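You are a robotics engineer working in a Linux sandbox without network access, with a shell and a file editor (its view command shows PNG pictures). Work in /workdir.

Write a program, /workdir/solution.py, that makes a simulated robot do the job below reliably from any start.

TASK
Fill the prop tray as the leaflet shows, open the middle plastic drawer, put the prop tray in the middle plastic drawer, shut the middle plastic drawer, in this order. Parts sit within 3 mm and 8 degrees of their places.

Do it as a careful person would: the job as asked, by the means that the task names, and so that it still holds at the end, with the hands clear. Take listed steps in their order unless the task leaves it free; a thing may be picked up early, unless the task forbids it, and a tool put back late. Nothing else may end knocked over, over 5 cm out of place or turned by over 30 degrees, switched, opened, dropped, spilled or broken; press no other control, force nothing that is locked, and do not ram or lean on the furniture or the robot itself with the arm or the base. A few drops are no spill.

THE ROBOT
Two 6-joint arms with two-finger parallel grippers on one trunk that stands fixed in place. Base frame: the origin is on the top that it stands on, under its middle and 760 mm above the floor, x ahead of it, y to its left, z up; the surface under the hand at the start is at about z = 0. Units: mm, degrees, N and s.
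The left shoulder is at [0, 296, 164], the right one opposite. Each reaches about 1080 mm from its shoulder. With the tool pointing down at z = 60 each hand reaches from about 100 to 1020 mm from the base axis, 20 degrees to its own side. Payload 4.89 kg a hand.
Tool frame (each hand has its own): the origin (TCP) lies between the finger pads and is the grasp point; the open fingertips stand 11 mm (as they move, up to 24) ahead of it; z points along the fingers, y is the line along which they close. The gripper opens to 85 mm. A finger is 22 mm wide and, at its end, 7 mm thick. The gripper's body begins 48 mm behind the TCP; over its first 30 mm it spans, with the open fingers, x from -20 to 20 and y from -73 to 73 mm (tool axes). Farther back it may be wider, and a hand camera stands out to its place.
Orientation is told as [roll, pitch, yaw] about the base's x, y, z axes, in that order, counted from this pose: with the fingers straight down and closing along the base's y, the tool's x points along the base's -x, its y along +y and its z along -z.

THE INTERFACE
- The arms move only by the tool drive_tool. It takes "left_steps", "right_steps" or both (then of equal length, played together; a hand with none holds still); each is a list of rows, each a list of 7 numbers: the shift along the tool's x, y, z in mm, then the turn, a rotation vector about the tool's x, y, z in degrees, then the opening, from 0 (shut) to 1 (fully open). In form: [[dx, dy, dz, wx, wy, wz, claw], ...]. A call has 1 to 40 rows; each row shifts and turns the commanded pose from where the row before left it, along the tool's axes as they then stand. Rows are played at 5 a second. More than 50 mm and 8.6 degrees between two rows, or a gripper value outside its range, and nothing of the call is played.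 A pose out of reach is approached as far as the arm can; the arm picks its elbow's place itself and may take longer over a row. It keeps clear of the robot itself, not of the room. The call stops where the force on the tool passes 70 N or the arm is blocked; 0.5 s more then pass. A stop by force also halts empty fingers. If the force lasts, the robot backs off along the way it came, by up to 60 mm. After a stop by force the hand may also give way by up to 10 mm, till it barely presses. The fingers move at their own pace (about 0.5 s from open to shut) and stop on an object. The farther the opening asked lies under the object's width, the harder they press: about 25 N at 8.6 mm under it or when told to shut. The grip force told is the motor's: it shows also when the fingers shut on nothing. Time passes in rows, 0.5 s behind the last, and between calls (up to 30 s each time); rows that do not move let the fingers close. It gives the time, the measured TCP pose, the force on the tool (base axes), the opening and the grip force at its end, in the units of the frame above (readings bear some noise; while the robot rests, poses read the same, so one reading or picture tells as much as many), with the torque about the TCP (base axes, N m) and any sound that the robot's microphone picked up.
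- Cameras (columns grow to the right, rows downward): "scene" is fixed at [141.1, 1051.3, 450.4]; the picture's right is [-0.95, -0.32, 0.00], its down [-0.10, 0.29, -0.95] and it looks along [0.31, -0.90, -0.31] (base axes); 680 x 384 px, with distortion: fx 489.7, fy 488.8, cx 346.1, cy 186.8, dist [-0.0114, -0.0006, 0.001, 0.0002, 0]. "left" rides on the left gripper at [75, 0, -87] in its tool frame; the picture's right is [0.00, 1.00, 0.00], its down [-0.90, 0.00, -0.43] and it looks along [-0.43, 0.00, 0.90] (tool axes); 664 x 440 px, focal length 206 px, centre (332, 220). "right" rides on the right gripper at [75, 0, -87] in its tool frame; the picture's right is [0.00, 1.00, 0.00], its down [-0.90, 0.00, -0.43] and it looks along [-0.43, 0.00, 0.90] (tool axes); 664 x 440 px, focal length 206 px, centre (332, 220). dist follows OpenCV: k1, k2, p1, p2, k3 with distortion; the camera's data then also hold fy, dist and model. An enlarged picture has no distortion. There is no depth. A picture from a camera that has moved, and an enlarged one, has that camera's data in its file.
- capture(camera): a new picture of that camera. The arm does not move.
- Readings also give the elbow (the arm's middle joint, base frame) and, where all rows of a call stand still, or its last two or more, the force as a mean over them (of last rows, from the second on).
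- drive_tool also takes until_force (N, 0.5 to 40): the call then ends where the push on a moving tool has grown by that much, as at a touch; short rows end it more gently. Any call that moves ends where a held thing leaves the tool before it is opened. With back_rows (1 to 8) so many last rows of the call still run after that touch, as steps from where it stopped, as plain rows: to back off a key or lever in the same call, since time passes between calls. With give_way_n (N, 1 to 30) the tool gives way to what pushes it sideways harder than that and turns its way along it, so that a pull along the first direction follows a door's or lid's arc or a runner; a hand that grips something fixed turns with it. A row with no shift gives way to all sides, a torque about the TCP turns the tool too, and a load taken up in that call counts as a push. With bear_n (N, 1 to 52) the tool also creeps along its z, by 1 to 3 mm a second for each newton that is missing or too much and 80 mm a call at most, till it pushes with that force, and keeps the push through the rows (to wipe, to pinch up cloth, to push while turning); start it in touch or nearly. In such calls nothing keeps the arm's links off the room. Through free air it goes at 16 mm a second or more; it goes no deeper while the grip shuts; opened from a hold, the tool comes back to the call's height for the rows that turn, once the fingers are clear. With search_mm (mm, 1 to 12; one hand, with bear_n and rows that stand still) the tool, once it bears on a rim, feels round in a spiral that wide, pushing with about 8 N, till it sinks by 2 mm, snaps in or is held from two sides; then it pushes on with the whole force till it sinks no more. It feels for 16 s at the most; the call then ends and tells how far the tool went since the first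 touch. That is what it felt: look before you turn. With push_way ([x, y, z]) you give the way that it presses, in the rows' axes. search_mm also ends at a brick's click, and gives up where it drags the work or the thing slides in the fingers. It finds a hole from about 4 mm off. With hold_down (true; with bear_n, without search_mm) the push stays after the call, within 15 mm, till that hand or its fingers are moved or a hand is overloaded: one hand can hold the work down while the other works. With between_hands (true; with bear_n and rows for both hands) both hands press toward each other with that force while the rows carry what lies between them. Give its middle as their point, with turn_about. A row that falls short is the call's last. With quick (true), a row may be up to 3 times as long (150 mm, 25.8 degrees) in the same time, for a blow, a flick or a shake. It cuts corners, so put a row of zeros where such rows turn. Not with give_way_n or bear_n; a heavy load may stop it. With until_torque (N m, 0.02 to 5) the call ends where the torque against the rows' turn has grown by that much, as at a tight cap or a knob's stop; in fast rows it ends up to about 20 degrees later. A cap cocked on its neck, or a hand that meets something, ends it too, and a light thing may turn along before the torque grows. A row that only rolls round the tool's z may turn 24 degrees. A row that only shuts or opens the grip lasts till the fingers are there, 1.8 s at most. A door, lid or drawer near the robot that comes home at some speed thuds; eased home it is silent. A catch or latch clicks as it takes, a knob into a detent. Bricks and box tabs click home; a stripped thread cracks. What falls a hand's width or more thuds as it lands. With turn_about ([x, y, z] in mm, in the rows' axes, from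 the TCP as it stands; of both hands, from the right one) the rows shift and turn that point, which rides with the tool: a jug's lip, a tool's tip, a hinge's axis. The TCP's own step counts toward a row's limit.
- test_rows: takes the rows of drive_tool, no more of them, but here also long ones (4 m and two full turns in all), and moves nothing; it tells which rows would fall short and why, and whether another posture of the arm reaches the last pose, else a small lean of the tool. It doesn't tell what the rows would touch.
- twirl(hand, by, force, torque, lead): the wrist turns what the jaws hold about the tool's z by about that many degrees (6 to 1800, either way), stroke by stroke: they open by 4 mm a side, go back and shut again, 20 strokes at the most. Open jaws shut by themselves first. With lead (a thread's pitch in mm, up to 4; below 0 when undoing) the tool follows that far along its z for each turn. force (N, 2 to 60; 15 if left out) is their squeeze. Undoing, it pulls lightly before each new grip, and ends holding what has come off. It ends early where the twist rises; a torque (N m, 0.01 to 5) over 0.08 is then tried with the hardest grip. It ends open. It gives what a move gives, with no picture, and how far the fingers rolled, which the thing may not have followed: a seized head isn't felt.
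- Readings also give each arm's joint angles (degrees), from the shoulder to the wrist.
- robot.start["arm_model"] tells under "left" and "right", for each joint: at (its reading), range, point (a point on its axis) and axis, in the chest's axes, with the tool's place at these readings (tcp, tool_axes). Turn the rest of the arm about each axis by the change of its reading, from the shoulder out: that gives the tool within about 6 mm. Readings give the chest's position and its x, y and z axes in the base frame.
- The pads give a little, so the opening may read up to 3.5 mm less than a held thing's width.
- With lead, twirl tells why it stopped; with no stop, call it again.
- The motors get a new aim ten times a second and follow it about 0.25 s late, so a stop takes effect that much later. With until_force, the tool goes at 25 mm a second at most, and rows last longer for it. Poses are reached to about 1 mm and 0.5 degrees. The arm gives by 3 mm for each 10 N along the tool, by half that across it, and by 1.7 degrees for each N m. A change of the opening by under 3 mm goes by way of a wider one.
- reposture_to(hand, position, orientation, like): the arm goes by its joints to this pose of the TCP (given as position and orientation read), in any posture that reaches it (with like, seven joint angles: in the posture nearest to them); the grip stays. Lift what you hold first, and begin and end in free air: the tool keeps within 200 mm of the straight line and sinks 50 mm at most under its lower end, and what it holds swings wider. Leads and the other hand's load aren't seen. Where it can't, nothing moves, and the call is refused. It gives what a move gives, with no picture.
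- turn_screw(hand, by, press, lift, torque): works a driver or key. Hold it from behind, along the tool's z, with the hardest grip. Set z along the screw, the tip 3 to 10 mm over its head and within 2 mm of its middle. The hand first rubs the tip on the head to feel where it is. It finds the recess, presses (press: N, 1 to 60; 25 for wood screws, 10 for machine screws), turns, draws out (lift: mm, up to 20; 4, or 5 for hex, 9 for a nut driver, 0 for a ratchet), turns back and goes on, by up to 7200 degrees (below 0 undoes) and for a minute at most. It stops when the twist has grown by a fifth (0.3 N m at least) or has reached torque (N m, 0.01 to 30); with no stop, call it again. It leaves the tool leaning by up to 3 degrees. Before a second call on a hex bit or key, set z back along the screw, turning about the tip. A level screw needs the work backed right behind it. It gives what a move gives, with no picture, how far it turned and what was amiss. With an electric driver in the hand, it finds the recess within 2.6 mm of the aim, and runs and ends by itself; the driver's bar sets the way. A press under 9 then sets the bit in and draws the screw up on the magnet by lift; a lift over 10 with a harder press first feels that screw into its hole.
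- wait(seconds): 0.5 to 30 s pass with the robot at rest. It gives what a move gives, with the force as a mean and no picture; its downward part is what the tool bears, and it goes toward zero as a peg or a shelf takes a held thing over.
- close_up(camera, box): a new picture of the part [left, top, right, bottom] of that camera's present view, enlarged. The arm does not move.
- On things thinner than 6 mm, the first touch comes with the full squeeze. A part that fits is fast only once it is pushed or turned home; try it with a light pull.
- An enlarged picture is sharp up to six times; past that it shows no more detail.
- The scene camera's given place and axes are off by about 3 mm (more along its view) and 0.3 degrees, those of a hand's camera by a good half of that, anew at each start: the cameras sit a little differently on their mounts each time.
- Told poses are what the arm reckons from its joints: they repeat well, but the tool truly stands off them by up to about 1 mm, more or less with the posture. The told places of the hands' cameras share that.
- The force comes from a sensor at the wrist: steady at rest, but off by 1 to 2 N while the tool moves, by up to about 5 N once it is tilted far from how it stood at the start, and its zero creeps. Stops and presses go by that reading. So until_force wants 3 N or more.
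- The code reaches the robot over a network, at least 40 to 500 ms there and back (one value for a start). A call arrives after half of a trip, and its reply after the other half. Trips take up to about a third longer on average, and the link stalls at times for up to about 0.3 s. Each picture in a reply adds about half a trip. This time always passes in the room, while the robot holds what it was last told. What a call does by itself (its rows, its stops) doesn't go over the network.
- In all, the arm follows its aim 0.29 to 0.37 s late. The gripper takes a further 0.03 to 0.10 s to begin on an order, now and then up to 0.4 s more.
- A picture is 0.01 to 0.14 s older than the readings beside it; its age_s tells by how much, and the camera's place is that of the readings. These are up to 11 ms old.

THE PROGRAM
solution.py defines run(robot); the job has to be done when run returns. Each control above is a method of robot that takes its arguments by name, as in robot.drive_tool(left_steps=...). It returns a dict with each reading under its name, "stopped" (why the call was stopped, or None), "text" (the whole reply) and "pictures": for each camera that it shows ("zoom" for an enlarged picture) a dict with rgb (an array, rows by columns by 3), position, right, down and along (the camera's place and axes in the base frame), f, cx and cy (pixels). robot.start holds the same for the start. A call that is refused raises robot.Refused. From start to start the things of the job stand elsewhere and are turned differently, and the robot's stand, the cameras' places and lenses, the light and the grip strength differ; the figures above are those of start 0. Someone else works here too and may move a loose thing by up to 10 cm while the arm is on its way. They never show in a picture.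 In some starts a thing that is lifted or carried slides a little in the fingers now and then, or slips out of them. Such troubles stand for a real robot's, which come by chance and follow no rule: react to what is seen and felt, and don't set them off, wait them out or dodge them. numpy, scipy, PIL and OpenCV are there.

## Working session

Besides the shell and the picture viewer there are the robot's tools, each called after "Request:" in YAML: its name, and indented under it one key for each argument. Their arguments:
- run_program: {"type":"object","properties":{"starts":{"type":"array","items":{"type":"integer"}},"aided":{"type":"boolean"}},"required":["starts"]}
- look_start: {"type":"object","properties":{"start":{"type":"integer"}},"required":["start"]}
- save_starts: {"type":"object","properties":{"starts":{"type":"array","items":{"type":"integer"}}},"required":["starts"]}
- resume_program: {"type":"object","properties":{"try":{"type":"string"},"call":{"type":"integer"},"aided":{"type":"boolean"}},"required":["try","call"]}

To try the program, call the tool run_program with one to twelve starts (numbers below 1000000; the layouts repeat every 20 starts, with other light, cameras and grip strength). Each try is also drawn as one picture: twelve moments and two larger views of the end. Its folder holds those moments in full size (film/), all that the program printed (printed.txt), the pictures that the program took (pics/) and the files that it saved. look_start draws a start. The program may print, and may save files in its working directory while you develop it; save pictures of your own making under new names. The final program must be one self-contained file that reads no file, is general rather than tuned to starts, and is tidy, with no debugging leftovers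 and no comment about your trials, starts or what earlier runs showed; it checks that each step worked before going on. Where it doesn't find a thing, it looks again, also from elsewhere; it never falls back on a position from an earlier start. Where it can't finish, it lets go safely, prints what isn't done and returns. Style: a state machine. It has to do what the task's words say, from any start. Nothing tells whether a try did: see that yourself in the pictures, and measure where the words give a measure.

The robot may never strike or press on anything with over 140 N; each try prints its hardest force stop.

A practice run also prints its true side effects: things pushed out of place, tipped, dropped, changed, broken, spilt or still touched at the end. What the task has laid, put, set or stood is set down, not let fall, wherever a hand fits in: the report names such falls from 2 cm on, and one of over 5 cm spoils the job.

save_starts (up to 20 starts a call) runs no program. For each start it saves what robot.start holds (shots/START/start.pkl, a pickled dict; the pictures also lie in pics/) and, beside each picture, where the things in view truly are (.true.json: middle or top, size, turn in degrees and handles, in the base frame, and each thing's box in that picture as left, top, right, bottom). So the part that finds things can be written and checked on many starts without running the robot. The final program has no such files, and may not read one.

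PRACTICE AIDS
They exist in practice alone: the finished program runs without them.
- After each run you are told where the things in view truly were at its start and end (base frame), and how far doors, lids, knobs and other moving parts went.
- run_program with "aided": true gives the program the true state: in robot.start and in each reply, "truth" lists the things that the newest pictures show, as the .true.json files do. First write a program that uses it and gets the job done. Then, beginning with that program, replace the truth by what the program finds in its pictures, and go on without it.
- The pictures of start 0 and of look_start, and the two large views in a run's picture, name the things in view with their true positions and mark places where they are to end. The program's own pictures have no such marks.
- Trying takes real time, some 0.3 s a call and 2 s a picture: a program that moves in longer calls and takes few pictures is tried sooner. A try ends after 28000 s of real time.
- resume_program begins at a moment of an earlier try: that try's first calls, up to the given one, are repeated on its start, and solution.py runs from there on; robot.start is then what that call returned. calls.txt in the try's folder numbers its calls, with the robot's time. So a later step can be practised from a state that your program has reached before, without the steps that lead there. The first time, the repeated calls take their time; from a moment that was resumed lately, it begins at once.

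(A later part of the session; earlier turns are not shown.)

```bash
cd /workdir && sed -n 1,470p src/50_job.py
```

```text
# ---------------------------------------------------------------- the job

CELL_WIDTH = 54.6                 # between two dividers
CRAMPED = 3.0                     # the least room that a hand needs by the tray
TRAVEL = 205.0                    # how far the drawer is pulled out
PULL_POINT = shift(-2, 0, 185.7)  # in the cabinet's frame, with the drawer shut
PUSH_POINT = shift(-5, 0, 179)    # likewise
TRAY_STOWED = shift(120, 0, 122)  # likewise

REST = {"left": flat(380, 430, 0, 400) @ DOWN, "right": flat(400, -380, 0, 400) @ DOWN}
LOOKOUTS = (((340, 240, 0), (560, 215, 0)),  # rounds of x, y to the hand's own side, and twist
            ((420, 130, -45), (620, 300, 40)),
            ((400, 420, 45), (660, 110, -70)))
PATIENCE = 60  # states that may pass without progress, and again after each of three tries to stow the tray


class State(Enum):
    SURVEY = auto()
    INSPECT = auto()
    PICK = auto()
    PLACE = auto()
    ADJUST = auto()
    ROLL_BACK = auto()
    OPEN = auto()
    STOW = auto()
    SHUT = auto()
    RECOVER = auto()
    SEARCH = auto()
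    DRAW_OUT = auto()
    SLIDE_CLEAR = auto()
    HAND_OVER = auto()
    UNLOAD = auto()
    MOVE_TRAY = auto()
    SET_ASIDE = auto()
    WITHDRAW = auto()
    END = auto()


@dataclass
class Grasp:
    hand: str
    kind: Kind
    thing: np.ndarray     # the thing's pose before it is taken
    tool: np.ndarray      # the tool's pose in the thing's frame
    width: float          # the thing's width between the fingers
    gap: float            # their opening on the way in
    direct: bool = False  # whether the thing can go to its place in this grasp

    @property
    def load(self):
        """The thing as balls in the tool's frame."""
        radius = max(self.kind.size[1:]) / 2
        reach = max(self.kind.size[0] / 2 - radius + 5, 0)
        return moved(inverse(self.tool), balls(box(np.linspace(-reach, reach, 5), (0,), (0,)), radius))


def bounds(kind, pose, margin):
    return apply(pose, block(*(np.array(kind.size) + 2 * margin)))


def amiss(miss, distance, angle):
    return length(miss[:2, 3]) > distance or abs(yaw_of(miss)) > angle


def nearest_turn(kind, pose, like):
    """Of the poses in which a thing looks the same, the one that is turned most like another."""
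    return pose @ turn(z=round(yaw_of(inverse(pose) @ like) / kind.period) * kind.period)


def width_across(kind, spin):
    return kind.size[0] if spin % 180 == 90 else kind.width


def tool_on(kind, spin, slide=0.0, pitch=0.0, roll=0.0, higher=0.0):
    """A tool's pose in the frame of the thing that it holds.  Held higher, the bar is taken by a corner."""
    up, back = (0, higher) if kind is BAR else (higher, 0)
    return (shift(kind.grip_x + slide, 0, up) @ turn(z=spin) @ turn(x=roll) @ turn(y=pitch) @ DOWN
            @ shift(z=-back - kind.grip_z - tip_reach(width_across(kind, spin))))


def tool_on_tab(spin):
    """A tool's pose in the frame of the tray that it holds."""
    return shift(23, 0, 30) @ turn(z=spin) @ DOWN @ shift(z=-tip_reach(6))


def tips_on(kind, tool):
    """The tool at the height at which its shut fingertips lie on top of the thing."""
    return at_height(tool, kind.size[2] / 2 + tip_reach(0))


def holds_on(kind):
    """The ways to hold a thing, the plainest first: pitch, roll, spin, slide along it and extra height."""
    if kind in STRIPS:
        end = kind.size[0] / 2 - 11
        slides = (20, -20, end, -end) if kind is TOPPLED[SHORT] else (0, end / 2, -end / 2, end, -end)
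        return itertools.product((0,), (0,), (0, 180), slides, (0, 7.5) if kind in DIVIDERS else (0,))
    pitches = (0, -20, 20, -35, 35, -50, 50)
    if kind in (BAR, TOPPLED[BAR]):
        holds = itertools.product(pitches, range(0, 360, 90), (0, -16, 16, -26, 26), (0, 8))
        return ((pitch, 0, spin, slide, higher) for pitch, spin, slide, higher in holds
                if not (spin % 180 and slide) and (kind is not BAR or not higher or (spin % 180 and abs(pitch) > 30)))
    if kind is TOPPLED[POD]:  # from the side of its lid, so that it can be stood up
        return ((pitch * (1 - spin // 90), 0, spin, 0, higher)
                for pitch, spin, higher in itertools.product((35, 45, 55, 25), (0, 180), (0, 5, 9)))
    rolls, spins = ((0,), range(0, 360, 30)) if kind is POD else ((0, -15, 15, -30, 30), (0, 180))
    return itertools.product(pitches, rolls, spins, (0,), (0, 6))


def backed_off(pose, height=100.0):
    """The pose on the tool's own axis from which it comes in."""
    return pose @ shift(z=min((height - pose[2, 3]) / min(pose[2, 2], -0.3), 0))


def sloped(slope):
    """The tool pointing along x and so far below level, with its camera on top."""
    return turn(y=slope - 90) @ DOWN @ turn(z=180)


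def finger_skin(gap):
    """Points on the outside of the fingers and their links, in the tool's frame."""
    half, tip = gap / 2, tip_reach(gap)
    side = np.vstack([box((-12, 0, 12), (half + 3, half + 9), (tip,)),
                      box((-11, 11), (half + 15,), (tip - 9, tip - 26)),
                      box((-14, 0, 14), (half + 22, half + 34), (tip - 41,)),
                      box((-12, 12), (half + 40,), (tip - 54,))])
    return np.vstack([side, side * (1, -1, 1)])


class Job:
    """The state machine.  Each state is a method that returns the next state, or raises Trouble."""

    def __init__(self, robot):
        self.rig, self.scene = Rig(robot), Scene()
        self.hand = "right"  # the hand at work
        self.place = None    # the place that is being filled
        self.grasp = None    # how its part is held
        self.lost = {}       # place: the spot near which its part was last seen or felt
        self.stray = None    # the form and pose of such a part, once it is found
        self.missed = []     # tool poses at which taking or laying down a part has failed
        self.nudges = dict.fromkeys(LEAFLET, 0)
        self.visits = dict.fromkeys(State, 0)  # since the last progress
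        self.failed = None                     # the state that has failed last
        self.stowed = self.shut = False

    def run(self, state=State.SURVEY):
        steps = {State.SURVEY: self.survey, State.INSPECT: self.inspect, State.PICK: self.pick,
                 State.PLACE: self.put_in_place, State.ADJUST: self.adjust, State.ROLL_BACK: self.roll_back,
                 State.OPEN: self.open_drawer, State.STOW: self.stow, State.SHUT: self.shut_drawer,
                 State.RECOVER: self.recover, State.SEARCH: self.search, State.DRAW_OUT: self.draw_out,
                 State.SLIDE_CLEAR: self.slide_clear, State.HAND_OVER: self.hand_over,
                 State.UNLOAD: self.unload, State.MOVE_TRAY: self.move_tray, State.SET_ASIDE: self.set_aside,
                 State.WITHDRAW: self.withdraw}
        progress = 0
        while state is not State.END:
            if len(self.scene.filled) + self.stowed > progress:
                progress, self.visits = len(self.scene.filled) + self.stowed, dict.fromkeys(State, 0)
            patience = PATIENCE * (1 + min(self.visits[State.STOW], 3))
            if sum(self.visits.values()) > patience + 10 * (self.grasp is not None or state is State.RECOVER):
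                state = State.WITHDRAW
            self.visits[state] += 1
            print("   state", state.name)
            try:
                state = steps[state]()
            except Exception as trouble:  # also a refused call: whatever it is, the hands must get clear
                print(f"{state.name}: {str(trouble).split(';')[0]}")
                self.failed, state = state, State.END if state is State.WITHDRAW else State.RECOVER
        self.report()

    def report(self):
        filled = self.scene.filled
        undone = [f"the {place.kind.name} is not in its place" for place in LEAFLET
                  if place not in filled or amiss(filled[place], 3, 8)]
        if not self.stowed:
            undone.append("the tray is not in the drawer")
        if self.scene.drawer_out and not self.shut:
            undone.append("the drawer is not shut")
        print("Not done: " + "; ".join(undone) if undone else "The job is done.")

    # ---- moving about

    def room(self, hand, gap=None, load=NO_LOAD, without=(), other_at=None):
        rig, other = self.rig, OTHER[hand]
        pose = rig.pose(other) if other_at is None else other_at
        posture = rig.arms[other].posture(pose)
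        other_arm = np.vstack([moved(pose, hand_balls(rig.gap(other))), posture[0] if posture else NO_LOAD])
        solids = [solid for name, solid in self.scene.furniture().items() if name not in without]
        return Room(rig.arms[hand], other_arm, solids, rig.gap(hand) if gap is None else gap, load)

    def free_room(self, hand, gap, **options):
        """The room that a hand has once the other one rests."""
        return self.room(hand, gap, other_at=REST[OTHER[hand]], **options)

    def can_bring(self, hand, goal, gap=FULL_GAP):
        return self.free_room(hand, gap).route(self.rig.pose(hand), goal) is not None

    def handier(self, thing, tool):
        """Of a tool's pose on a thing and its half turn, the one that the hand at work takes more easily."""
        above, now = shift(z=62) @ thing, self.rig.pose(self.hand)
        return min((tool, tool @ turn(z=180)),
                   key=lambda tool: (not self.can_bring(self.hand, above @ tool, 40), askew(above @ tool, now)))

    def travel(self, hand, goal, load=NO_LOAD):
        floor = 340.0 if self.scene.cabinet is None or self.scene.leaflet is None else CLUTTER_TOP
        path = self.room(hand, load=load).route(self.rig.aim[hand], goal, floor)
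        if path is None:
            raise Trouble(f"no way for the {hand} hand")
        self.expect_free(self.rig.follow(hand, path))

    def park(self, hand):
        if apart(self.rig.pose(hand), REST[hand]) > 10:
            self.travel(hand, REST[hand])

    def bring(self, hand, goal, gap=FULL_GAP):
        """Take an empty hand to a pose, with the other one out of its way."""
        self.park(OTHER[hand])
        self.hand = hand
        if self.rig.opening[hand] != gap:
            self.rig.grip(hand, gap)
        self.travel(hand, goal)

    def turn_wrist(self, hand, flipped):
        """Flip the wrist or flip it back, high over the table and with the tool pointing across the arm."""
        side = SIDE[hand]
        ends = {False: flat(520, 100 * side, 0, 420) @ turn(x=-40 * side) @ DOWN,
                True: flat(580, 60 * side, -55 * side, 480) @ sloped(10)}
        if self.rig.arms[hand].flipped != flipped:
            self.bring(hand, ends[not flipped])
            self.rig.reposture(hand, ends[flipped], flipped)
        if self.rig.arms[hand].flipped != flipped:
            raise Trouble("the wrist has not turned over")

    def bring_camera(self, poses):
        """Bring either hand to the first of these poses that there is room for."""
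        for pose, hand in itertools.product(poses, (self.hand, OTHER[self.hand])):
            if self.free_room(hand, FULL_GAP).allows([pose]) and self.can_bring(hand, pose):
                return self.bring(hand, pose)
        raise Trouble("no camera can be brought to look")

    def hover(self, points, twists):
        """Bring a camera over the first point that there is room for, with the TCP at that height."""
        self.bring_camera([shift(*point) @ turn(z=twist) @ shift(MOUNT[0, 3]) @ DOWN
                           for point in points for twist in twists])

    @staticmethod
    def expect_free(stopped):
        if stopped:
            raise Trouble(stopped)

    def expect_held(self):
        if not self.rig.holds(self.hand):
            raise Trouble(f"the {self.grasp.kind.name} has slipped out")

    def feel_to(self, goal, step=5.0, force=5.0):
        """Move in a straight line where nothing should be in the way."""
        self.expect_free(self.rig.move(self.hand, goal, step, until_force=force))

    def come_down(self, pose, heights):
        """Go down to a pose in stages: each makes up for what the arm lagged behind in the one before."""
        for height in heights:
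            self.feel_to(shift(z=height) @ pose)

    def touch_down(self, pose, force=4.0):
        """Lower the fingertips until they press on something.  Returns how far over the pose they meet it."""
        self.rig.move(self.hand, shift(z=2) @ pose, 5, until_force=6)
        self.rig.rest(self.hand, 8, bear_n=force)
        return (self.rig.pose(self.hand) - pose)[2, 3]

    def set_down(self, pose, wider=3.3):
        """Lower what is held the last bit, until it rests; ease the grip, let go and draw back."""
        rig, hand = self.rig, self.hand
        if rig.move(hand, shift(z=0.3) @ pose, 1.2, until_force=3):
            rig.move(hand, shift(z=0.8) @ rig.aim[hand])
        print("   set", (rig.pose(hand) - pose)[:3, 3])
        if rig.opening[hand] < rig.gap(hand) - 8:
            rig.grip(hand, rig.gap(hand) - 3.5)
        self.let_go(wider)

    def let_go(self, wider):
        rig, hand = self.rig, self.hand
        rig.grip(hand, max(rig.gap(hand) + wider, 12))
        self.grasp = None
        self.expect_free(rig.move(hand, rig.aim[hand] @ shift(z=-50), 7))

    def drag(self, start, end):
        """Slide a flat thing along under the shut fingertips, where they cannot get round it."""
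        rig, hand = self.rig, self.hand
        self.bring(hand, start @ shift(z=-60), 0)
        if self.touch_down(start) > 4:
            raise Trouble("something is in the way of the fingertips")
        rig.move(hand, at_height(end, rig.aim[hand][2, 3]), 1 + apart(start, end) / 25, bear_n=5)
        self.expect_free(rig.move(hand, shift(z=6) @ rig.aim[hand], 2))
        self.expect_free(rig.move(hand, rig.aim[hand] @ shift(z=-55)))

    # ---- looking round

    def survey(self):
        """Look over the whole table; where that has not helped, also from elsewhere."""
        scene, rounds, views = self.scene, self.visits[State.SURVEY], []
        for hand in sorted(HANDS, key=lambda hand: abs(self.rig.pose(hand)[1, 3])):
            self.park(hand)
        for hand, (x, y, twist) in itertools.product(HANDS, LOOKOUTS[0] + LOOKOUTS[1 + rounds % 2] * (rounds > 1)):
            self.bring(hand, flat(x, SIDE[hand] * y, SIDE[hand] * twist, 400) @ DOWN)
            views.append(self.rig.look(hand))
        scene.views = views
        if scene.cabinet is None or scene.leaflet is None:
            scene.cabinet, scene.leaflet = find_cabinet(views), find_leaflet(views)
            if scene.cabinet is None or scene.leaflet is None:
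                raise Trouble("the cabinet or the leaflet is not to be seen")
            scene.cabinet = find_cabinet([*views, self.look_down_front()])
        rack = by_any_camera(find_rack, views)
        tray = by_any_camera(find_tray, views, scene.tray if scene.filled else None)
        if rack is None or tray is None or scene.cabinet is None:
            raise Trouble("the rack, the tray or the cabinet is not to be seen")
        scene.rack, scene.tray = rack, tray
        wanted = {place.kind for place in LEAFLET if place not in scene.filled}
        screens = [*scene.screens(), apply(tray, box((-106, 106), (-88, 88), (0, 45)))]
        scene.stock = {kind: find_toys(views, kind, screens) for kind in wanted if kind not in DIVIDERS}
        if wanted.intersection(DIVIDERS):
            self.hover([rack[:3, 3] + 300 * UP], (0, 45, -45))
            found = find_dividers(self.rig.look(self.hand, apply(rack, box((-75, 75), (-70, 70), (0, 35)))), rack)
            scene.stock.update({kind: [pose for other, pose in found if other is kind] for kind in DIVIDERS})
        return State.INSPECT

    def look_down_front(self):
        self.hover(apply(self.scene.cabinet, [(HANDLE[:, 0].min(), 0, 375)]),
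                   yaw_of(self.scene.cabinet) + np.array([0, 30, -30, 60, -60, 180]))
        return self.rig.look(self.hand)

    def locate_cabinet(self):
        """Look down the cabinet's front, and follow it if it has been moved."""
        scene, view, fits = self.scene, self.look_down_front(), []
        drawer = box((-scene.drawer_out, 20), (-122, 122), (184,))
        for offset in sorted(box(range(-90, 91, 45), range(-90, 91, 45), (0, 12, -12)), key=length):
            start = scene.cabinet @ flat(*offset)
            fits.append(fit_outline([view], CABINET_BODY, "white", start, reach=25,
                                    hidden=[apply(start, drawer)] if scene.drawer_out > 15 else []))
            if fits[-1].support * fits[-1].seen > 0.36:
                break
        fit = max(fits, key=lambda fit: fit.support * fit.seen)
        print("   cabinet", np.round([*(inverse(scene.cabinet) @ fit.pose)[:2, 3], yaw_of(inverse(scene.cabinet) @ fit.pose), fit.support], 2), len(fits))
        if fit.support < 0.45:
            raise Trouble("the cabinet is not made out")
        scene.cabinet = fit.pose

    def over_tray(self, twist):
        """The tool's pose from which its camera sees the whole rim."""
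        return shift(*self.scene.tray[:3, 3]) @ turn(z=twist) @ shift(45, 0, 160) @ DOWN

    def tall_toys(self, tray):
        return [apply(tray @ place.pose, 1.1 * place.kind.points)
                for place in (*self.scene.filled, self.place) if place.kind.size[2] > 35]

    def locate_tray(self, hidden=()):
        """Look at the tray from over it, and follow it if it has been moved."""
        scene = self.scene
        for _ in range(3):
            view = self.rig.look(self.hand, apply(scene.tray, box((-115, 115), (-97, 97), (0, 30))))
            fit = fit_tray([view], scene.tray, [*hidden, *self.tall_toys(scene.tray), apply(scene.cabinet, TOP_HANDLE)])
            print("   tray", np.round([*(inverse(scene.tray) @ fit.pose)[:2, 3], yaw_of(inverse(scene.tray) @ fit.pose), fit.support, fit.seen], 2))
            if fit.support > 0.55:
                scene.tray = fit.pose
                return view
            found = None if self.stowed else find_tray([self.rig.look(self.hand)], scene.tray)
            if found is None:
                break
            scene.tray = found
            self.travel(self.hand, self.over_tray(lean_and_twist(self.rig.pose(self.hand))[1]))
        raise Trouble("the tray is not where it was")

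    def go_over_tray(self):
        twist = yaw_of(self.scene.cabinet) if self.stowed else lean_and_twist(self.rig.pose(self.hand))[1]
        for hand, extra in itertools.product((self.hand, OTHER[self.hand]), (0, 180, 90, -90)):
            if self.can_bring(hand, self.over_tray(twist + extra)):
                return self.bring(hand, self.over_tray(twist + extra))
        raise Trouble("no camera can be brought over the tray")

    def inspect(self):
        """See how the parts lie in the tray."""
        scene = self.scene
        if not scene.filled and not self.lost:
            return self.go_on()
        self.go_over_tray()
        view = self.locate_tray()
        hidden = [apply(scene.tray, TAB_BODY), apply(scene.cabinet, TOP_HANDLE)]
        for place in sorted(scene.filled, key=LEAFLET.index, reverse=True):
            target = scene.tray @ place.pose
            if place.kind in DIVIDERS:
                fit = fit_divider([view], place.kind, target, slack=(0.5, 3, 0, 0, 0, 2))
            else:
                fit = fit_part([view], place.kind, target, reach=12, hidden=hidden)
            miss = inverse(target) @ fit.pose
            print("   sits", place.kind.name, np.round([*miss[:2, 3], yaw_of(miss), fit.support], 2))
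            astray = (length(miss[:2, 3]) > 2 if place.kind in DIVIDERS else
                      place.kind is LEMON and not self.stowed and is_cocked(view, place.kind, fit, hidden))
            if fit.support > 0.45 and not astray:
                scene.filled[place] = miss
            else:
                del scene.filled[place]
                self.lost[place] = target[:3, 3]
        return self.go_on()

    def next_task(self):
        """The state that is due and its place: what lies amiss in the tray comes first, then the leaflet's order."""
        scene = self.scene
        unfilled = [] if self.stowed else scene.unfilled()
        for place, spot in self.lost.items():
            if place in unfilled and lies_over(scene.tray, spot, 106, 88):
                return State.SEARCH, place
        for place, miss in scene.filled.items():
            allowed = 2.6 if self.nudges[place] > 2 else 2.3 if scene.drawer_out else 1.8
            if amiss(miss, allowed, 2.5 * allowed) and self.nudges[place] < 8 and place.kind not in DIVIDERS:
                in_reach = not self.stowed or place.y == 0  # in the drawer, open fingers fit the middle row alone
                if place.kind in (EGGPLANT, CARROT, LEMON) and abs(miss[1, 3]) > (7 if in_reach else 1.5):
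                    return State.ROLL_BACK, place
                if in_reach:
                    return State.ADJUST, place
        for place in unfilled[:1]:
            if place.kind in DIVIDERS and (toy := scene.in_the_way(place.kind, scene.tray @ place.pose)):
                return State.UNLOAD, toy
            return State.SEARCH if place in self.lost else State.PICK, place
        return State.SHUT if self.stowed else State.STOW if scene.drawer_out > TRAVEL - 10 else State.OPEN, LEAFLET[-1]

    def go_on(self):
        state, self.place = self.next_task()
        return state

    def is_due(self):
        return self.next_task() == (State.PICK, self.place)

    # ---- filling the tray

    def placings(self, room, tool):
        """The poses in the tray's frame in which a part that is held so can be put in its place."""
        poses = [self.place.pose @ turn(z=extra) for extra in range(0, 360, max(self.place.kind.period, 30))]
        ends = [(pose, self.scene.tray @ pose @ tool) for pose in poses if abs((pose @ tool)[0, 0]) > 0.95]
        return [pose for pose, end in ends if room.allows([end, backed_off(end)], 0)]

    def elbow_room(self, tray):
        """The least room that the better hand has at any empty place, if the tray stands so."""
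        places = [(place.kind, tray @ place.pose) for place in self.scene.unfilled()]
        return min(max(self.free_room(hand, kind.width + 6).clearance(pose @ tool_on(kind, spin))
                       for hand in HANDS for spin in (0, 180)) for kind, pose in places)

    def way_to_tray(self, grasp, start):
        """The shortest route over the tray with a part, and its pose in the tray; None if there is none."""
        room = self.free_room(grasp.hand, grasp.width, load=grasp.load)
        for extra in (0, 30, -30):
            ways = [(room.route(start, self.over_tray(lean_and_twist(self.scene.tray @ pose @ grasp.tool)[1] + extra)),
                     pose) for pose in self.placings(room, grasp.tool)]
            if any(route for route, _ in ways):
                return min((way for way in ways if way[0]), key=lambda way: len(way[0]))
        return None

    def grasps(self, kind, thing):
        """Ways to take a thing, each with its cost."""
        room_for = functools.cache(self.free_room)
        fittings = [solid for solid in self.scene.fittings() if solid.distances(thing[None, :3, 3])[0] > 0]
        taken = apply(thing, 1.1 * kind.body)
        for (pitch, roll, spin, slide, higher), play in itertools.product(holds_on(kind), (20, 10, 6)):
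            tool, width = tool_on(kind, spin, slide, pitch, roll, higher), width_across(kind, spin)
            pose, gap = thing @ tool, width + play
            hands = [hand for hand in HANDS if room_for(hand, gap).allows([pose], 5, 0)
                     and room_for(hand, FULL_GAP).allows([backed_off(pose), backed_off(pose, 140)], 5)]
            fingers = np.vstack([hand_balls(gap), hand_balls(width)])
            if not hands or (aside := leeway(fittings, fingers, [pose, pose @ shift(z=-10)])) < 1.5:
                continue
            again = sum(apart(pose, old) < 6 and askew(pose, old) < 12 for old in self.missed)
            crowding = self.scene.crowding(apply(pose, finger_skin(gap)), taken)
            cost = ((18 + play) * crowding + 150 * again + 20 - play + 15 * max(0, 3 - aside)
                    + abs(pitch) + 2 * abs(roll) + abs(slide) + 5 * higher)
```

```bash
cd /workdir && sed -n 470,900p src/50_job.py
```

```text
                    + abs(pitch) + 2 * abs(roll) + abs(slide) + 5 * higher)
            for hand in hands:
                room = room_for(hand, gap)
                direct = (kind is self.place.kind and pitch == roll == slide == 0
                          and bool(self.placings(room_for(hand, width + 6), tool)))
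                yield (cost + 100 * (not direct) + 2 * max(0, 25 - room.clearance(pose)) + 8 * (hand != self.hand)
                       + abs(length(pose[:2, 3] - room.arm.base[:2]) - 480) / 20,
                       Grasp(hand, kind, thing, tool, width, gap, direct))

    def choose_grasp(self, parts):
        """The best way to take any of these parts (form and pose, the most plainly seen first), or None."""
        options = []
        for rank, (kind, thing) in enumerate(parts):
            spare = any(apart(thing, pose) < 30 for pose in self.scene.spares)
            for cost, grasp in self.grasps(kind, thing):
                if grasp.tool[2, 2] > -0.99 and any(option[0] < 100 for option in options):
                    break
                options.append((cost + 15 * rank ** 3 + 1000 * spare, grasp))
        for cost, grasp in sorted(options, key=lambda option: option[0])[:40]:
            pose = grasp.thing @ grasp.tool
            if self.can_bring(grasp.hand, backed_off(pose)) and (
                    not grasp.direct or self.way_to_tray(grasp, backed_off(pose, 110))):
                print("   grasp", grasp.kind.name, grasp.hand, round(cost), grasp.direct, grasp.gap, np.round(grasp.thing[:3, 3]), np.round(grasp.tool[:3, 3]))
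                return grasp
        return None

    def sight(self, kind, thing):
        """Where the thing under the hand is now, or None."""
        view, screens = self.rig.look(self.hand, bounds(kind, thing, 20)), self.scene.screens()
        near = [] if self.stray or kind in STRIPS else [
            pose for pose in find_toys([view], kind, screens) if apart(pose, thing) < 60]
        if kind in DIVIDERS:
            fit = fit_divider([view], kind, thing, reach=6)
        else:
            fit = fit_part([view], kind, near[0] if near else thing, hidden=screens[:2])
        print("   sight", np.round([*(inverse(thing) @ fit.pose)[:2, 3], yaw_of(inverse(thing) @ fit.pose), fit.support], 2))
        return nearest_turn(kind, fit.pose, thing) if near or fit.support > 0.65 else None

    def pick(self):
        rig, scene = self.rig, self.scene
        if self.stray and scene.under_cabinet(apply(self.stray[1], self.stray[0].points)):
            return State.DRAW_OUT
        if self.elbow_room(scene.tray) < CRAMPED:
            return State.MOVE_TRAY
        stock = scene.stock.setdefault(self.place.kind, [])
        grasp = self.choose_grasp([self.stray] if self.stray else [(self.place.kind, pose) for pose in stock])
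        if grasp is None:
            if self.stray:
                return State.SLIDE_CLEAR
            haunts = [*stock, scene.cabinet, scene.tray, scene.rack]
            self.lost[self.place] = haunts[self.visits[State.SEARCH] % len(haunts)][:3, 3]
            raise Trouble(f"no {self.place.kind.name} is in sight and in reach")
        hand, kind = grasp.hand, grasp.kind
        stock[:] = [pose for pose in stock if apart(pose, grasp.thing) > 10]
        if kind not in STRIPS:
            scene.spares += stock
        self.bring(hand, backed_off(grasp.thing @ grasp.tool))
        thing = self.sight(kind, grasp.thing)
        if thing is not None and max(apart(thing, grasp.thing), askew(thing, grasp.thing)) > 8:
            self.stray = kind, thing
            return State.PICK
        self.missed.append(grasp.thing @ grasp.tool)
        self.lost[self.place], self.stray = grasp.thing[:3, 3], None
        if thing is None:
            raise Trouble(f"the {kind.name} is not where it was")
        pose = thing @ grasp.tool
        rig.opening[hand] = grasp.gap
        self.expect_free(rig.move(hand, backed_off(pose, 90), 3))
        if kind.size[2] < 5:
            felt = self.touch_down(pose)
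            if felt > 5:
                raise Trouble("something is in the way of the fingertips")
            thing = shift(z=felt + 0.3 + tip_reach(grasp.width) - tip_reach(grasp.gap)) @ thing
            rig.move(hand, thing @ grasp.tool)
        else:
            self.feel_to(pose)
        rig.grip(hand, 0)
        if not max(grasp.width - 6, 1.5) < rig.gap(hand) < grasp.width + (2.2 if min(kind.size) < 20 else 5):
            raise Trouble(f"the fingers did not close on the {kind.name}")
        self.grasp = replace(grasp, thing=thing, tool=inverse(thing) @ rig.pose(hand))
        self.missed.pop()
        del self.lost[self.place]
        self.expect_free(rig.move(hand, shift(z=12) @ pose, 6))
        self.expect_free(rig.move(hand, backed_off(shift(z=12) @ pose, 110)))
        self.expect_held()
        if grasp.direct and self.is_due():
            return State.PLACE
        return State.HAND_OVER if kind.size[2] < 5 else State.SET_ASIDE

    def tool_in_part(self):
        """Look how the part sits in the fingers now.  Returns the tool's pose in its frame."""
        rig, kind, tool = self.rig, self.grasp.kind, self.grasp.tool
        view = rig.look(self.hand, bounds(kind, rig.pose(self.hand) @ inverse(tool), 12))
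        thing = view.tool @ inverse(tool)
        if kind in DIVIDERS:
            fit = max((fit_outline([view], kind.hulls, "redness", thing @ shift(x), (10, 0.3, 0, 0, 0, 0.3), 5,
                                   within=0.6) for x in (0, 9, -9, 18, -18)), key=lambda fit: min(fit.support, 0.93))
        else:
            fit = fit_part([view], kind, thing, (4, 1, 1, 0, 1, 4))
            if fit.support > 0.6 and abs((fit.pose - thing)[2, 3]) > 4.5:
                return inverse(fit.pose) @ view.tool
            fit = fit_part([view], kind, thing, (4, 1, 0, 0, 0, 4))
        print("   held", kind.name, np.round([*(inverse(thing) @ fit.pose)[:3, 3], *rotation_of(inverse(thing) @ fit.pose), fit.support, fit.seen], 2))
        slide = inverse(thing) @ fit.pose if fit.support > 0.5 else np.eye(4)
        along = tool[:3, 0] @ slide[:3, 3]
        if kind not in DIVIDERS and abs(along) < 2:  # hardly more than the picture is sure of
            along *= 0.4
        return inverse(shift(*along * tool[:3, 0]) @ turn(z=yaw_of(slide))) @ tool

    def put_in_place(self):
        grasp, kind, rig, hand, scene = self.grasp, self.grasp.kind, self.rig, self.hand, self.scene
        way = self.way_to_tray(grasp, rig.aim[hand])
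        if way is None:
            raise Trouble(f"no way to the tray with the {kind.name}")
        route, place = way
        self.expect_free(rig.follow(hand, route))
        self.locate_tray([bounds(kind, rig.pose(hand) @ inverse(grasp.tool), 3)])
        self.expect_free(rig.move(hand, shift(z=62) @ scene.tray @ place @ grasp.tool))
        self.expect_held()
        tool = self.tool_in_part()
        if kind in DIVIDERS:
            self.slot_in(scene.tray @ place, tool)
        else:
            pose = scene.tray @ shift(y=self.place.offset) @ place @ shift(-kind.settle) @ tool
            pose = self.clear_of_dividers(pose, rig.gap(hand) + 3.3)
            self.come_down(pose, (26, 9))
            self.set_down(pose)
        scene.filled[self.place] = np.eye(4)
        return State.INSPECT

    def clear_of_dividers(self, pose, gap):
        """The pose, raised until the sloping backs of fingers that are so far apart keep off the dividers."""
        lowest = self.scene.tray[2, 3] + 24.8 - 1.27 * max(0, (CELL_WIDTH - gap) / 2 - 8.2)
        return shift(z=max(0, lowest + tip_reach(self.place.kind.width) - pose[2, 3])) @ pose

    def slot_in(self, target, tool):
        """Dip one end of a divider into its slot, slide it against the wall, level it and push it home."""
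        rig, hand = self.rig, self.hand
        way = np.sign(tool[0, 0])
        corner = shift(way * self.grasp.kind.size[0] / 2, 0, -10)
        dip = way * np.degrees(7 / self.grasp.kind.size[0])

        def pose(back, height, lean, aside=0.0):
            return target @ corner @ shift(-way * back, aside, height) @ turn(y=lean) @ inverse(corner) @ tool

        self.come_down(pose(2, 0, dip), (45, 33))
        for aside in (0, 1.3, -1.3):
            self.feel_to(pose(2, 24, dip, aside), force=10)
            if not rig.move(hand, pose(2, 15, dip, aside), 2, until_force=4):
                break
        else:
            raise Trouble("the divider does not find its slot")
        self.expect_free(rig.move(hand, pose(0.7, 14.7, dip, aside), 1))
        self.expect_free(rig.move(hand, pose(-0.5, 14.4, dip, aside), 1))
        self.feel_to(pose(-0.8, 8, dip, aside), 1.5, 5)
        rig.move(hand, pose(-0.3, -2, 0, aside), 1.2, until_force=6)
        depth = (rig.pose(hand) - pose(0, 0, 0))[2, 3]
        print("   depth", round(depth, 2), aside)
        if depth > 8:
            raise Trouble("the divider does not go into its slots")
        self.let_go(10)
        if abs(depth) > 1.2:  # it may have slid in the fingers
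            top = target @ tips_on(self.place.kind, tool)
            rig.grip(hand, 0)
            depth = self.touch_down(top, 8)
            print("   tamped", round(depth, 2))
            self.expect_free(rig.move(hand, shift(z=50) @ top))
            if depth > 1.5:
                self.lost[self.place] = target[:3, 3]
                raise Trouble("the divider does not go home")

    def lift_in_cell(self, pose):
        """Grip a toy over the dividers and lift it a little.  Returns the pose in which it was gripped."""
        pose = self.clear_of_dividers(pose, CELL_WIDTH)
        self.bring(self.hand, shift(z=62) @ pose, self.place.kind.width + 6)
        self.come_down(pose, (26, 0))
        self.rig.grip(self.hand, self.place.kind.width - 5)
        self.expect_free(self.rig.move(self.hand, shift(z=4) @ pose, 2))
        return pose

    def adjust(self):
        """Take hold of a toy that lies off its place, and shift it there."""
        self.nudges[self.place] += 1
        target, miss = self.scene.tray @ self.place.pose, self.scene.filled[self.place]
        tool = self.handier(target, tool_on(self.place.kind, 0))
        print("   adjust", self.place.kind.name, np.round([*miss[:2, 3], yaw_of(miss)], 1))
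        if self.place.kind is BAR:
            self.drag(target @ miss @ tips_on(BAR, tool), target @ tips_on(BAR, tool))
        else:
            start = self.lift_in_cell(target @ miss @ tool)
            end = at_height(target @ shift(y=self.place.offset) @ tool, start[2, 3])
            self.come_down(end, (4,))
            self.set_down(end)
        return State.INSPECT

    def roll_back(self):
        """With the fingertips on its top, roll a round toy back to its place."""
        kind, target = self.place.kind, self.scene.tray @ self.place.pose
        self.nudges[self.place] += 1
        start = self.handier(target, self.scene.filled[self.place] @ tips_on(kind, tool_on(kind, 90)))
        self.drag(target @ start, target @ shift(y=-2 * start[1, 3]) @ start)
        return State.INSPECT

    # ---- the drawer

    def drawer_tool(self, point, reach, gap, twists):
        """A hand that can go with this point of the drawer all the way, and its pose with the drawer shut."""
        options = []
        for hand in HANDS:
            room = self.free_room(hand, gap, without=("handle", "drawer"))
            for slope, skew, twist in itertools.product((20, 30, 40, 50), range(-40, 41, 10), twists):
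                tool = point @ turn(y=slope) @ turn(z=skew) @ turn(y=-90) @ DOWN @ turn(z=twist) @ shift(z=-reach)
                least = min(room.clearance(self.scene.cabinet @ shift(-out) @ tool @ shift(z=-back))
                            for out, back in ((5, 0), (0, 40), (70, 0), (140, 0), (TRAVEL, 0), (TRAVEL, 40)))
                if least > 4:
                    options.append((2 * slope + abs(skew) - min(least, 20), hand, tool))
        if not options:
            raise Trouble("the drawer is out of reach")
        return min(options, key=lambda option: option[0])[1:]

    def open_drawer(self):
        rig = self.rig
        self.locate_cabinet()
        hand, tool = self.drawer_tool(PULL_POINT, 17, 38, (90, -90))
        start = self.scene.cabinet @ shift(-self.scene.drawer_out) @ tool
        self.bring(hand, start @ shift(z=-40), 38)
        self.feel_to(start)
        rig.grip(hand, 0)
        stopped = "the fingers did not close on the drawer's handle alone"
        if 3 < rig.gap(hand) < 15:
            stopped = rig.glide(hand, [self.scene.cabinet @ shift(-TRAVEL, 0, -0.5) @ tool], 5, until_force=15)
            self.scene.drawer_out = self.scene.pulled_out(rig.pose(hand) @ inverse(tool))
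        rig.grip(hand, 38)
        self.expect_free(rig.move(hand, rig.aim[hand] @ shift(z=-40)) or stopped)
        return State.STOW

    def locate_drawer(self):
        """Look into the open drawer.  Returns where it stands."""
        drawer = self.scene.cabinet @ shift(-self.scene.drawer_out)
        self.hover(apply(drawer, [(35, 0, 330)]), yaw_of(drawer) + np.array([0, 30, -30]))
        fit = fit_outline([self.rig.look(self.hand)], (DRAWER_RIM, HANDLE), "pale", drawer, reach=20,
                          hidden=[apply(self.scene.cabinet, box((-25, 330), (-135, 135), (0, 287)))])
        print("   drawer", np.round([*(inverse(drawer) @ fit.pose)[:2, 3], yaw_of(inverse(drawer) @ fit.pose), fit.support], 2))
        seen = fit.support > 0.5
        self.scene.drawer_out = self.scene.pulled_out(fit.pose) if seen else self.handle_out()
        if self.scene.drawer_out < TRAVEL - 10 or not seen:
            raise Trouble("the drawer is not open")
        return fit.pose

    def handle_out(self):
        """How far the middle handle stands out from the others, seen from straight over them."""
        self.locate_cabinet()
        cabinet, expected = self.scene.cabinet, self.scene.drawer_out
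        view = self.rig.look(self.hand, apply(cabinet, box((-expected - 50, 20), (-60, 60), (176,))))
        outs = np.arange(-10, expected + 40, 0.25)
        lines = apply(cabinet, box(HANDLE[:, 0].min() - outs, (-4, 0, 4), (176,))).reshape(len(outs), 3, 3)
        plastic = np.median(view.sample(view.paint("pale"), view.project(lines)), axis=1) > 0.5
        print("   handle out", outs[plastic.argmin()])
        return max(0.0, outs[plastic.argmin()])

    def stow(self):
        """Carry the tray into the drawer, if possible with the toys that roll at the front, within reach."""
        rig, scene, drawer = self.rig, self.scene, self.locate_drawer()
        body = balls(box(np.linspace(-92, 92, 7), np.linspace(-74, 74, 6), (-8, 15, 40)), 15)  # with room to sag
        for spin, hand in itertools.product((90, -90), (self.hand, OTHER[self.hand])):
            tool = tool_on_tab(spin)
            end = drawer @ TRAY_STOWED @ turn(z=-spin)
            above = shift(*-28 * drawer[:2, 0], 105) @ end
            lookout = self.over_tray(lean_and_twist(scene.tray @ tool)[1])
            room = self.free_room(hand, 6, load=moved(inverse(tool), body))
            route = room.route(shift(z=20) @ scene.tray @ tool, above @ tool)
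            if (route and self.can_bring(hand, lookout)
                    and self.free_room(hand, 22, without=("drawer",)).allows([scene.tray @ tool, end @ tool], 3)):
                break
        else:
            raise Trouble("no hand can take the tray to the drawer")
        if self.grip_tray(hand, tool):
            self.carry_tray([shift(z=20) @ rig.aim[hand], *route], end)
        return State.INSPECT

    def grip_tray(self, hand, tool):
        """Look at the tray and take it by its tab, unless it has been moved.  Returns whether it is held."""
        rig, scene, planned = self.rig, self.scene, self.scene.tray
        self.bring(hand, self.over_tray(lean_and_twist(planned @ tool)[1]))
        self.locate_tray()
        if amiss(inverse(planned) @ scene.tray, 4, 2):
            return False
        rig.opening[hand], pose = 20, scene.tray @ tool
        self.expect_free(rig.move(hand, shift(z=40) @ pose, 12))
        self.come_down(pose, (15, 0))
        rig.grip(hand, 0)
        if not 3 < rig.gap(hand) < 10:
            raise Trouble("the fingers did not close on the tray's tab")
        return True

    def carry_tray(self, route, end):
        """Take the tray along a route and set it down at the end pose, or back where it stood if it meets something."""
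        rig, scene, hand = self.rig, self.scene, self.hand
        tool = inverse(scene.tray) @ rig.pose(hand)
        stopped = rig.glide(hand, route, 5)
        if not stopped:
            view, carried = rig.look(hand), rig.pose(hand) @ inverse(tool)
            fit = max((fit_tray([view], start, self.tall_toys(start), (0.5, 3, 8, 3, 0, 0.5))
                       for start in (carried @ shift(z=-sag) for sag in (0, 8, 16, 24))), key=lambda fit: fit.support)
            print("   carried", np.round([*(inverse(carried) @ fit.pose)[:3, 3], *rotation_of(inverse(carried) @ fit.pose), fit.support, fit.seen], 2))
            if fit.support > 0.7:
                slid = inverse(fit.pose) @ rig.pose(hand)
                route, tool = [pose @ inverse(tool) @ slid for pose in route], slid
            route.append(shift(z=72) @ end @ tool)
            stopped = rig.glide(hand, [route[-1], shift(z=18) @ end @ tool], 5, until_force=5)
        if stopped and rig.holds(hand):
            rig.glide(hand, route[np.argmin([apart(pose, rig.pose(hand)) for pose in route])::-1], 5)
        elif length((rig.pose(hand) - end @ tool)[:2, 3]) < 35:
            scene.tray, self.stowed = end, True
        if rig.holds(hand):
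            rig.move(hand, shift(z=-5) @ scene.tray @ tool, 1, until_force=4)
        print("   stowed", (inverse(end @ tool) @ rig.pose(hand))[:3, 3])
        self.let_go(12)
        self.expect_free(stopped)

    def shut_drawer(self):
        """Push the drawer home with shut fingers, so slowly that nothing in it rolls."""
        rig = self.rig
        hand, tool = self.drawer_tool(PUSH_POINT, tip_reach(0), 0, (0, 90, -90, 180))
        self.bring(hand, self.scene.cabinet @ shift(-self.scene.drawer_out) @ tool @ shift(z=-40), 0)
        tries = min(self.visits[State.SHUT], 3)
        for out, step in ((max(self.scene.drawer_out - 8, 14), 2), (14, 4), (-0.5 - 1.5 * tries, 1)):
            stopped = rig.glide(hand, [self.scene.cabinet @ shift(-out) @ tool], step, until_force=8)
            if stopped:
                break
        self.scene.drawer_out = self.scene.pulled_out(rig.pose(hand) @ inverse(tool))
        print("   pushed", (inverse(self.scene.cabinet) @ rig.pose(hand) @ inverse(tool))[:3, 3])
        self.expect_free(rig.move(hand, rig.pose(hand) @ shift(z=-50)))
        self.scene.drawer_out = self.handle_out()
        if self.scene.drawer_out > 0.3 + tries:
            raise Trouble("the drawer is not shut")
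        self.shut = True
        return State.WITHDRAW

    # ---- when things go wrong, and the end

    def recover(self):
        """Get the hand clear, and choose where to take up the job again."""
        rig, hand = self.rig, self.hand
        if self.grasp is not None:
            if rig.holds(hand):
                self.expect_free(rig.move(hand, backed_off(rig.pose(hand), 110), 6))
                return State.SET_ASIDE
            self.lost[self.place], self.grasp = rig.pose(hand)[:3, 3], None
        self.stray = None
        rig.grip(hand, max(rig.gap(hand) + 4, 8))
        back = rig.pose(hand) @ shift(z=-40 * (rig.pose(hand)[2, 3] < 250))
        rig.glide(hand, [back, at_height(back, max(back[2, 3], 100))], until_force=15)
        self.turn_wrist(hand, False)
        if self.stowed:
            return State.SHUT if self.visits[State.SHUT] or self.visits[State.RECOVER] > 2 else State.INSPECT
        return State.INSPECT if self.lost and self.failed not in (State.SURVEY, State.INSPECT) else State.SURVEY

    def search(self):
        """Look from three sides for a part that has fallen or lies amiss; by the cabinet, look under it."""
        scene, kind, views = self.scene, self.place.kind, []
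        spot = shift(*self.lost.pop(self.place)[:2])
        twist = lean_and_twist(self.rig.pose(self.hand))[1]
        for side in (-1, 0, 1):
            if scene.under_cabinet(apply(spot, upright((0, 40)))):
                self.bring_camera([spot @ turn(z=yaw_of(scene.cabinet) + side * skew) @ sloped(slope) @ shift(z=-220)
                                   for slope in (35, 45) for skew in (30, 15, 0)])
            else:
                bearing = spot @ turn(z=40 * self.visits[State.SEARCH] + 120 * side)
                self.hover(apply(bearing, box((70,), (0,), (200, 290, 380))),
                           twist + np.array([0, 60, -60, 120, -120, 180]))
            views.append(self.rig.look(self.hand, apply(spot, upright((0, 170)))))
        rack = fit_outline(views, RACK_BODY, "wood", scene.rack, reach=12)
        print("   rack", np.round([*(rack.pose - scene.rack)[:2, 3], rack.support, rack.seen], 2))
        if rack.support > 0.5 and rack.seen > 0.3:
            scene.move_rack(rack.pose)
        parts = [*scene.settled_parts(), *((kind, apply(pose, kind.body)) for pose in scene.spares)]
        screens = [*scene.screens(), *(hull for other, hull in parts if other.paint == kind.paint)]
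        self.stray = find_stray(views, kind, spot[:3, 3], scene.tray, screens,
                                [apply(scene.tray, TAB_BODY), *(hull for _, hull in parts)])
        for view in scene.views:
            view.open &= ~view.cover([upright((0, 150))], spot)
        scene.views = scene.views[:8] + scene.views[8:][-9:] + views
        if self.stray is None:
            return State.SURVEY
        target = scene.tray @ self.place.pose
        miss = inverse(target) @ nearest_turn(*self.stray, target)
        if (self.stray[0] is not kind or abs(miss[2, 3]) > 3 or miss[2, 2] < 0.99
                or amiss(miss, *((2, 2) if kind in DIVIDERS else (15, 25)))):
            return State.PICK
        scene.filled[self.place], self.stray = miss, None
        return self.go_on()

    def draw_out(self):
        """Pinch the end of a part under the cabinet and draw it forward.  Flatter fingers get deeper under it."""
        rig, (kind, thing), cabinet = self.rig, self.stray, self.scene.cabinet
        self.lost[self.place] = thing[:3, 3]
        x, y, _ = np.array(kind.size) / 2
        edge, corners = (apply(inverse(cabinet) @ thing, frame((-x, x), (-y, y), 0, count)) for count in (60, 2))
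        end = np.sort(corners[:, 0])[1]
        slope, depth, pull = (22.5, min(end + 10, 33), 40) if end > 10 else (43, min(end + 14, 15), 70)
        if end > depth:
            raise Trouble(f"the {kind.name} lies too far under the cabinet")
        sides = edge[edge[:, 0] < depth + 3, 1]
        gap, tips = min(np.ptp(sides) + 7, FULL_GAP), cabinet @ shift(depth, sides.min() + np.ptp(sides) / 2, 10)
        pose, steep = (tips @ sloped(angle) @ shift(z=-tip_reach(gap)) for angle in (slope, 43))
        out = shift(*-pull * cabinet[:3, 0])
        above = shift(z=70) @ out @ pose @ shift(z=-40)
        hand = max(HANDS, key=lambda hand: self.free_room(hand, gap).clearance(out @ steep))
        print("   draw", hand, slope, round(end, 1), round(gap))
        self.turn_wrist(hand, slope < 40)
        self.bring(hand, above, gap)
        self.come_down(out @ pose, (10, 5))
        rig.move(hand, shift(z=-4) @ out @ pose, 0.3, until_force=4)
        pose = at_height(pose, rig.pose(hand)[2, 3] + slope / 25)
        rig.move(hand, shift(z=2) @ out @ pose)
        self.feel_to(shift(*UP - 8 * cabinet[:3, 0]) @ pose, 2, 10)
        rig.move(hand, pose, 0.6, until_force=8)
        print("   short by", (inverse(cabinet) @ (pose - rig.pose(hand)))[:3, 3])
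        if apart(pose, rig.pose(hand)) > max(2, depth - end - 4):
            raise Trouble(f"the fingers do not get round the {kind.name}")
        rig.grip(hand, kind.width - 4)
        rig.move(hand, shift(z=2) @ out @ pose, 2, until_force=15)
        self.lost[self.place] = (thing + rig.pose(hand) - pose)[:3, 3]
        rig.grip(hand, gap)
        self.feel_to(above, force=10)
        self.turn_wrist(hand, False)
        return State.SEARCH

    def slide_clear(self):
        """Slide a flat part to where the fingers can get round it."""
```

```bash
cd /workdir && cat src/10_shapes.py; grep -n "POD" src/2*.py src/4*.py
```

```text
# ---------------------------------------------------------------- the things of the job

def box(xs, ys, zs):
    return np.array(list(itertools.product(xs, ys, zs)), float).reshape(-1, 3)


def block(long, wide, high):
    return box((-long / 2, long / 2), (-wide / 2, wide / 2), (-high / 2, high / 2))


def lathe(*profile):
    """Points on a body turned about its x axis, from (x, radius) pairs."""
    angles = np.linspace(0, 2 * np.pi, 36, endpoint=False)
    return np.array([(x, r * np.cos(a), r * np.sin(a)) for x, r in profile for a in angles])


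def lying(pitch, *hulls):
    """A tapered body as it lies: its axis rises toward the thick end."""
    return tuple(apply(shift(20) @ turn(y=-pitch) @ shift(-20), hull) for hull in hulls)


def upright(*profile):
    """Points on a body turned about its z axis, from (z, radius) pairs."""
    return lathe(*profile)[:, [1, 2, 0]]


@dataclass(frozen=True, eq=False)
class Kind:
    """A kind of thing.  Its frame sits in its middle, with x along it and z up."""
    name: str
    size: tuple
    paint: str           # the colour class that shows it (see View.paint)
    hulls: tuple         # convex pieces that make up its outline
    period: float = 360  # it looks the same after a turn by this much about z
    grip_x: float = 0.0  # where along it the fingers take it
    grip_z: float = 0.0  # how high over its middle the fingertips end
    width: float = 0.0   # its width there
    settle: float = 0.0  # how far it settles along x when it is let go, since its thin end droops in the fingers

    @property
    def points(self):
        return np.vstack(self.hulls)

    @property
    def body(self):
        """Its points and the ground under them."""
        return np.vstack([self.points, self.points * (1, 1, 0) - self.size[2] / 2 * UP])


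LONG = Kind("long divider", (123, 3, 20), "white", (block(123, 3, 20),), 180, 0, -4, 3)
SHORT = Kind("short divider", (77, 3, 20), "white", (block(77, 3, 20),), 180, 0, -4, 3)
PEPPER = Kind("pepper", (102, 45, 45), "red", lying(
    4.8, lathe((-50.5, 4), (-49.7, 9), (-48.3, 11.8), (-46.3, 13.7), (-41, 15.8), (-33, 17.2), (-17, 18.9),
               (-2, 20.3), (14, 22.5), (21.5, 23.1), (29, 22.8), (37, 21), (39.5, 18.8), (41.5, 14))),
    360, 6, -3.5, 42.6)
EGGPLANT = Kind("eggplant", (91, 32, 31), "violet", lying(
    4.1, lathe((-38, 5), (-35, 7.5), (-28, 10.2), (-14, 12.2), (0, 13.7), (21, 15.5), (28, 15.4), (35, 14.4),
               (38.2, 13.8), (40.7, 12.1), (42.7, 9.8), (44.2, 5.8), (45.2, 1)),
    lathe((-45.3, 2.5), (-44, 3.8), (-38, 5))),
    360, 16, -2.5, 31.3, -1.8)
CARROT = Kind("carrot", (114, 40, 40), "carrot", lying(
    12.7, lathe((-59.3, 0.6), (-58.3, 2.2), (-56.8, 3.2), (-54.8, 4.1), (-28, 11), (-9, 15.6), (0, 17.7),
                (9, 19.2), (19, 20), (24, 19.1), (28, 17.8), (32, 14), (34, 10)),
    lathe((34, 6), (40, 7), (50, 10.2), (54, 9.5), (57, 5))),
    360, 16, -3, 40, -1.8)
LEMON = Kind("lemon", (70, 51, 51), "yellow", (
    lathe((-31, 7.8), (-28.5, 12), (-25.5, 15.8), (-20.5, 19.8), (-15.5, 22.5), (-10, 24.1), (-5, 25),
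          (0, 25.3), (5, 25), (10, 24.1), (15.5, 22.5), (20.5, 19.8), (25.5, 15.6), (28.5, 11.7), (31, 7.8)),
    lathe((-35, 1), (-34.3, 3.8), (-33, 5.8), (-31, 7.8), (31, 7.8), (33, 5.8), (34.3, 3.8), (35, 1))),
    180, 0, -5, 51)
BAR = Kind("wooden bar", (62, 32, 15), "blue", (
    np.vstack([block(61.8, 31.8, 10), block(60.3, 30.3, 13.4), block(57, 27, 15)]),), 180, 0, 2.5, 32)
POD = Kind("coffee pod", (46, 46, 44), "lid", (upright((22, 22.6)),), 1, 0, 0, 45)
DIVIDERS = (LONG, SHORT)
BULKY = (PEPPER, CARROT, POD, LEMON)  # they stand high enough out of their cells to be taken out again
TOPPLED = {kind: Kind(kind.name, (kind.size[0], 20, 3), "white", (block(kind.size[0], 20, 3),), 180, 0, -1, 20)
           for kind in DIVIDERS}  # dividers that lie on their side
STRIPS = (*DIVIDERS, *TOPPLED.values())
TOPPLED[BAR] = Kind(BAR.name, (62, 15, 32), "blue", (BAR.points[:, (0, 2, 1)],), 180, 0, 0, 15)
TOPPLED[POD] = Kind(POD.name, (46, 38, 40), "cup", tuple(
    apply(turn(y=83), hull) for hull in (upright((-22, 16.5), (22, 21)), POD.points)), 360, 0, 0, 41)
RIGHTING = {TOPPLED[BAR]: shift(z=1) @ turn(x=35),  # from there it tips onto its face
            TOPPLED[POD]: shift(z=-1) @ turn(y=-83)}

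TRAY_FLOOR, TRAY_RIM, RACK_TOP = 4.0, 22.0, 12.0
TRAY_BODY = (box((-106, 106), (-88, 88), (0, TRAY_RIM)),)  # its frame lies in its underside
TAB_BODY = box((19, 27), (-26, 26), (TRAY_RIM, 56))        # the tray is carried by it
TRAY_WALLS = (*(box((x - 1.5, x + 1.5), (-88, 88), (0, TRAY_RIM)) for x in (-104.5, 23, 104.5)),
              *(box((x, 106), (y - 1.5, y + 1.5), (0, TRAY_RIM)) for x, y in ((-106, -86.5), (23, 28.8), (-106, 86.5))))
RACK_BODY = (box((-69, 69), (-63.5, 63.5), (0, RACK_TOP)),)
LEAFLET_SHEET = (np.vstack([box((0,), (-212, 212), (0,)), box((153,), (-212, 212), (259,))]),)
LEAFLET_STAND = np.vstack([*LEAFLET_SHEET, box((190,), (-212, 212), (0,))])
CABINET_SHELL = np.array([  # its frame lies on the table under the handles, and x is the way that drawers shut
    (min(x + back, 329), side * max(y - inset, 0), z)
    for x, y in ((16.1, 0), (17.5, 62), (21.8, 124.5), (25.5, 133.2), (34, 137), (317, 137), (329, 124.5))
    for z, back, inset in ((28.6, -1.7, 3.2), (281.8, 0, 0), (287.7, 3.2, 3.2)) for side in (-1, 1)])
LOW_HANDLE, HANDLE, TOP_HANDLE = (np.array([
    (21 - (26 - inset) * np.cos(a), (54 - inset) * np.sin(a), top - drop)
    for a in np.radians(range(-90, 91, 10)) for inset, drop in ((0, 10), (3, 0))]) for top in (105, 186, 267))
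CABINET_BODY = (CABINET_SHELL, LOW_HANDLE, HANDLE, TOP_HANDLE)
DRAWER_RIM = np.array([(x, side * y, 184) for x, y in ((17.9, 108.4), (21.3, 116.3), (29.2, 119.7), (260, 119.7))
                       for side in (-1, 1)])

FULL_GAP = 85.0


def tip_reach(gap):
    """How far the fingertips stand ahead of the TCP: they swing forward as they close."""
    return np.sqrt(57.5 ** 2 - (gap / 2 - 5.5) ** 2) - 33


def finger_pads(gap):
    """The two pads in the tool's frame: plates with rounded tips."""
    tip, corner = tip_reach(gap), 4.7
    edge = [(10.9, tip - 37.5)] + [(10.9 - corner * (1 - np.cos(a)), tip - corner * (1 - np.sin(a)))
                                   for a in np.radians([0, 22.5, 45, 67.5, 90])]
    pad = np.array([(way * x, y, z) for x, z in edge for way in (-1, 1) for y in (gap / 2, gap / 2 + 6.5)])
    return pad, pad * (1, -1, 1)


src/25_find.py:116:    if kind is POD:
src/45_scene.py:19:           Place(BAR, 64, 0), Place(POD, 64, 57.6), Place(LEMON, 64, -57.6, 0.9))
```

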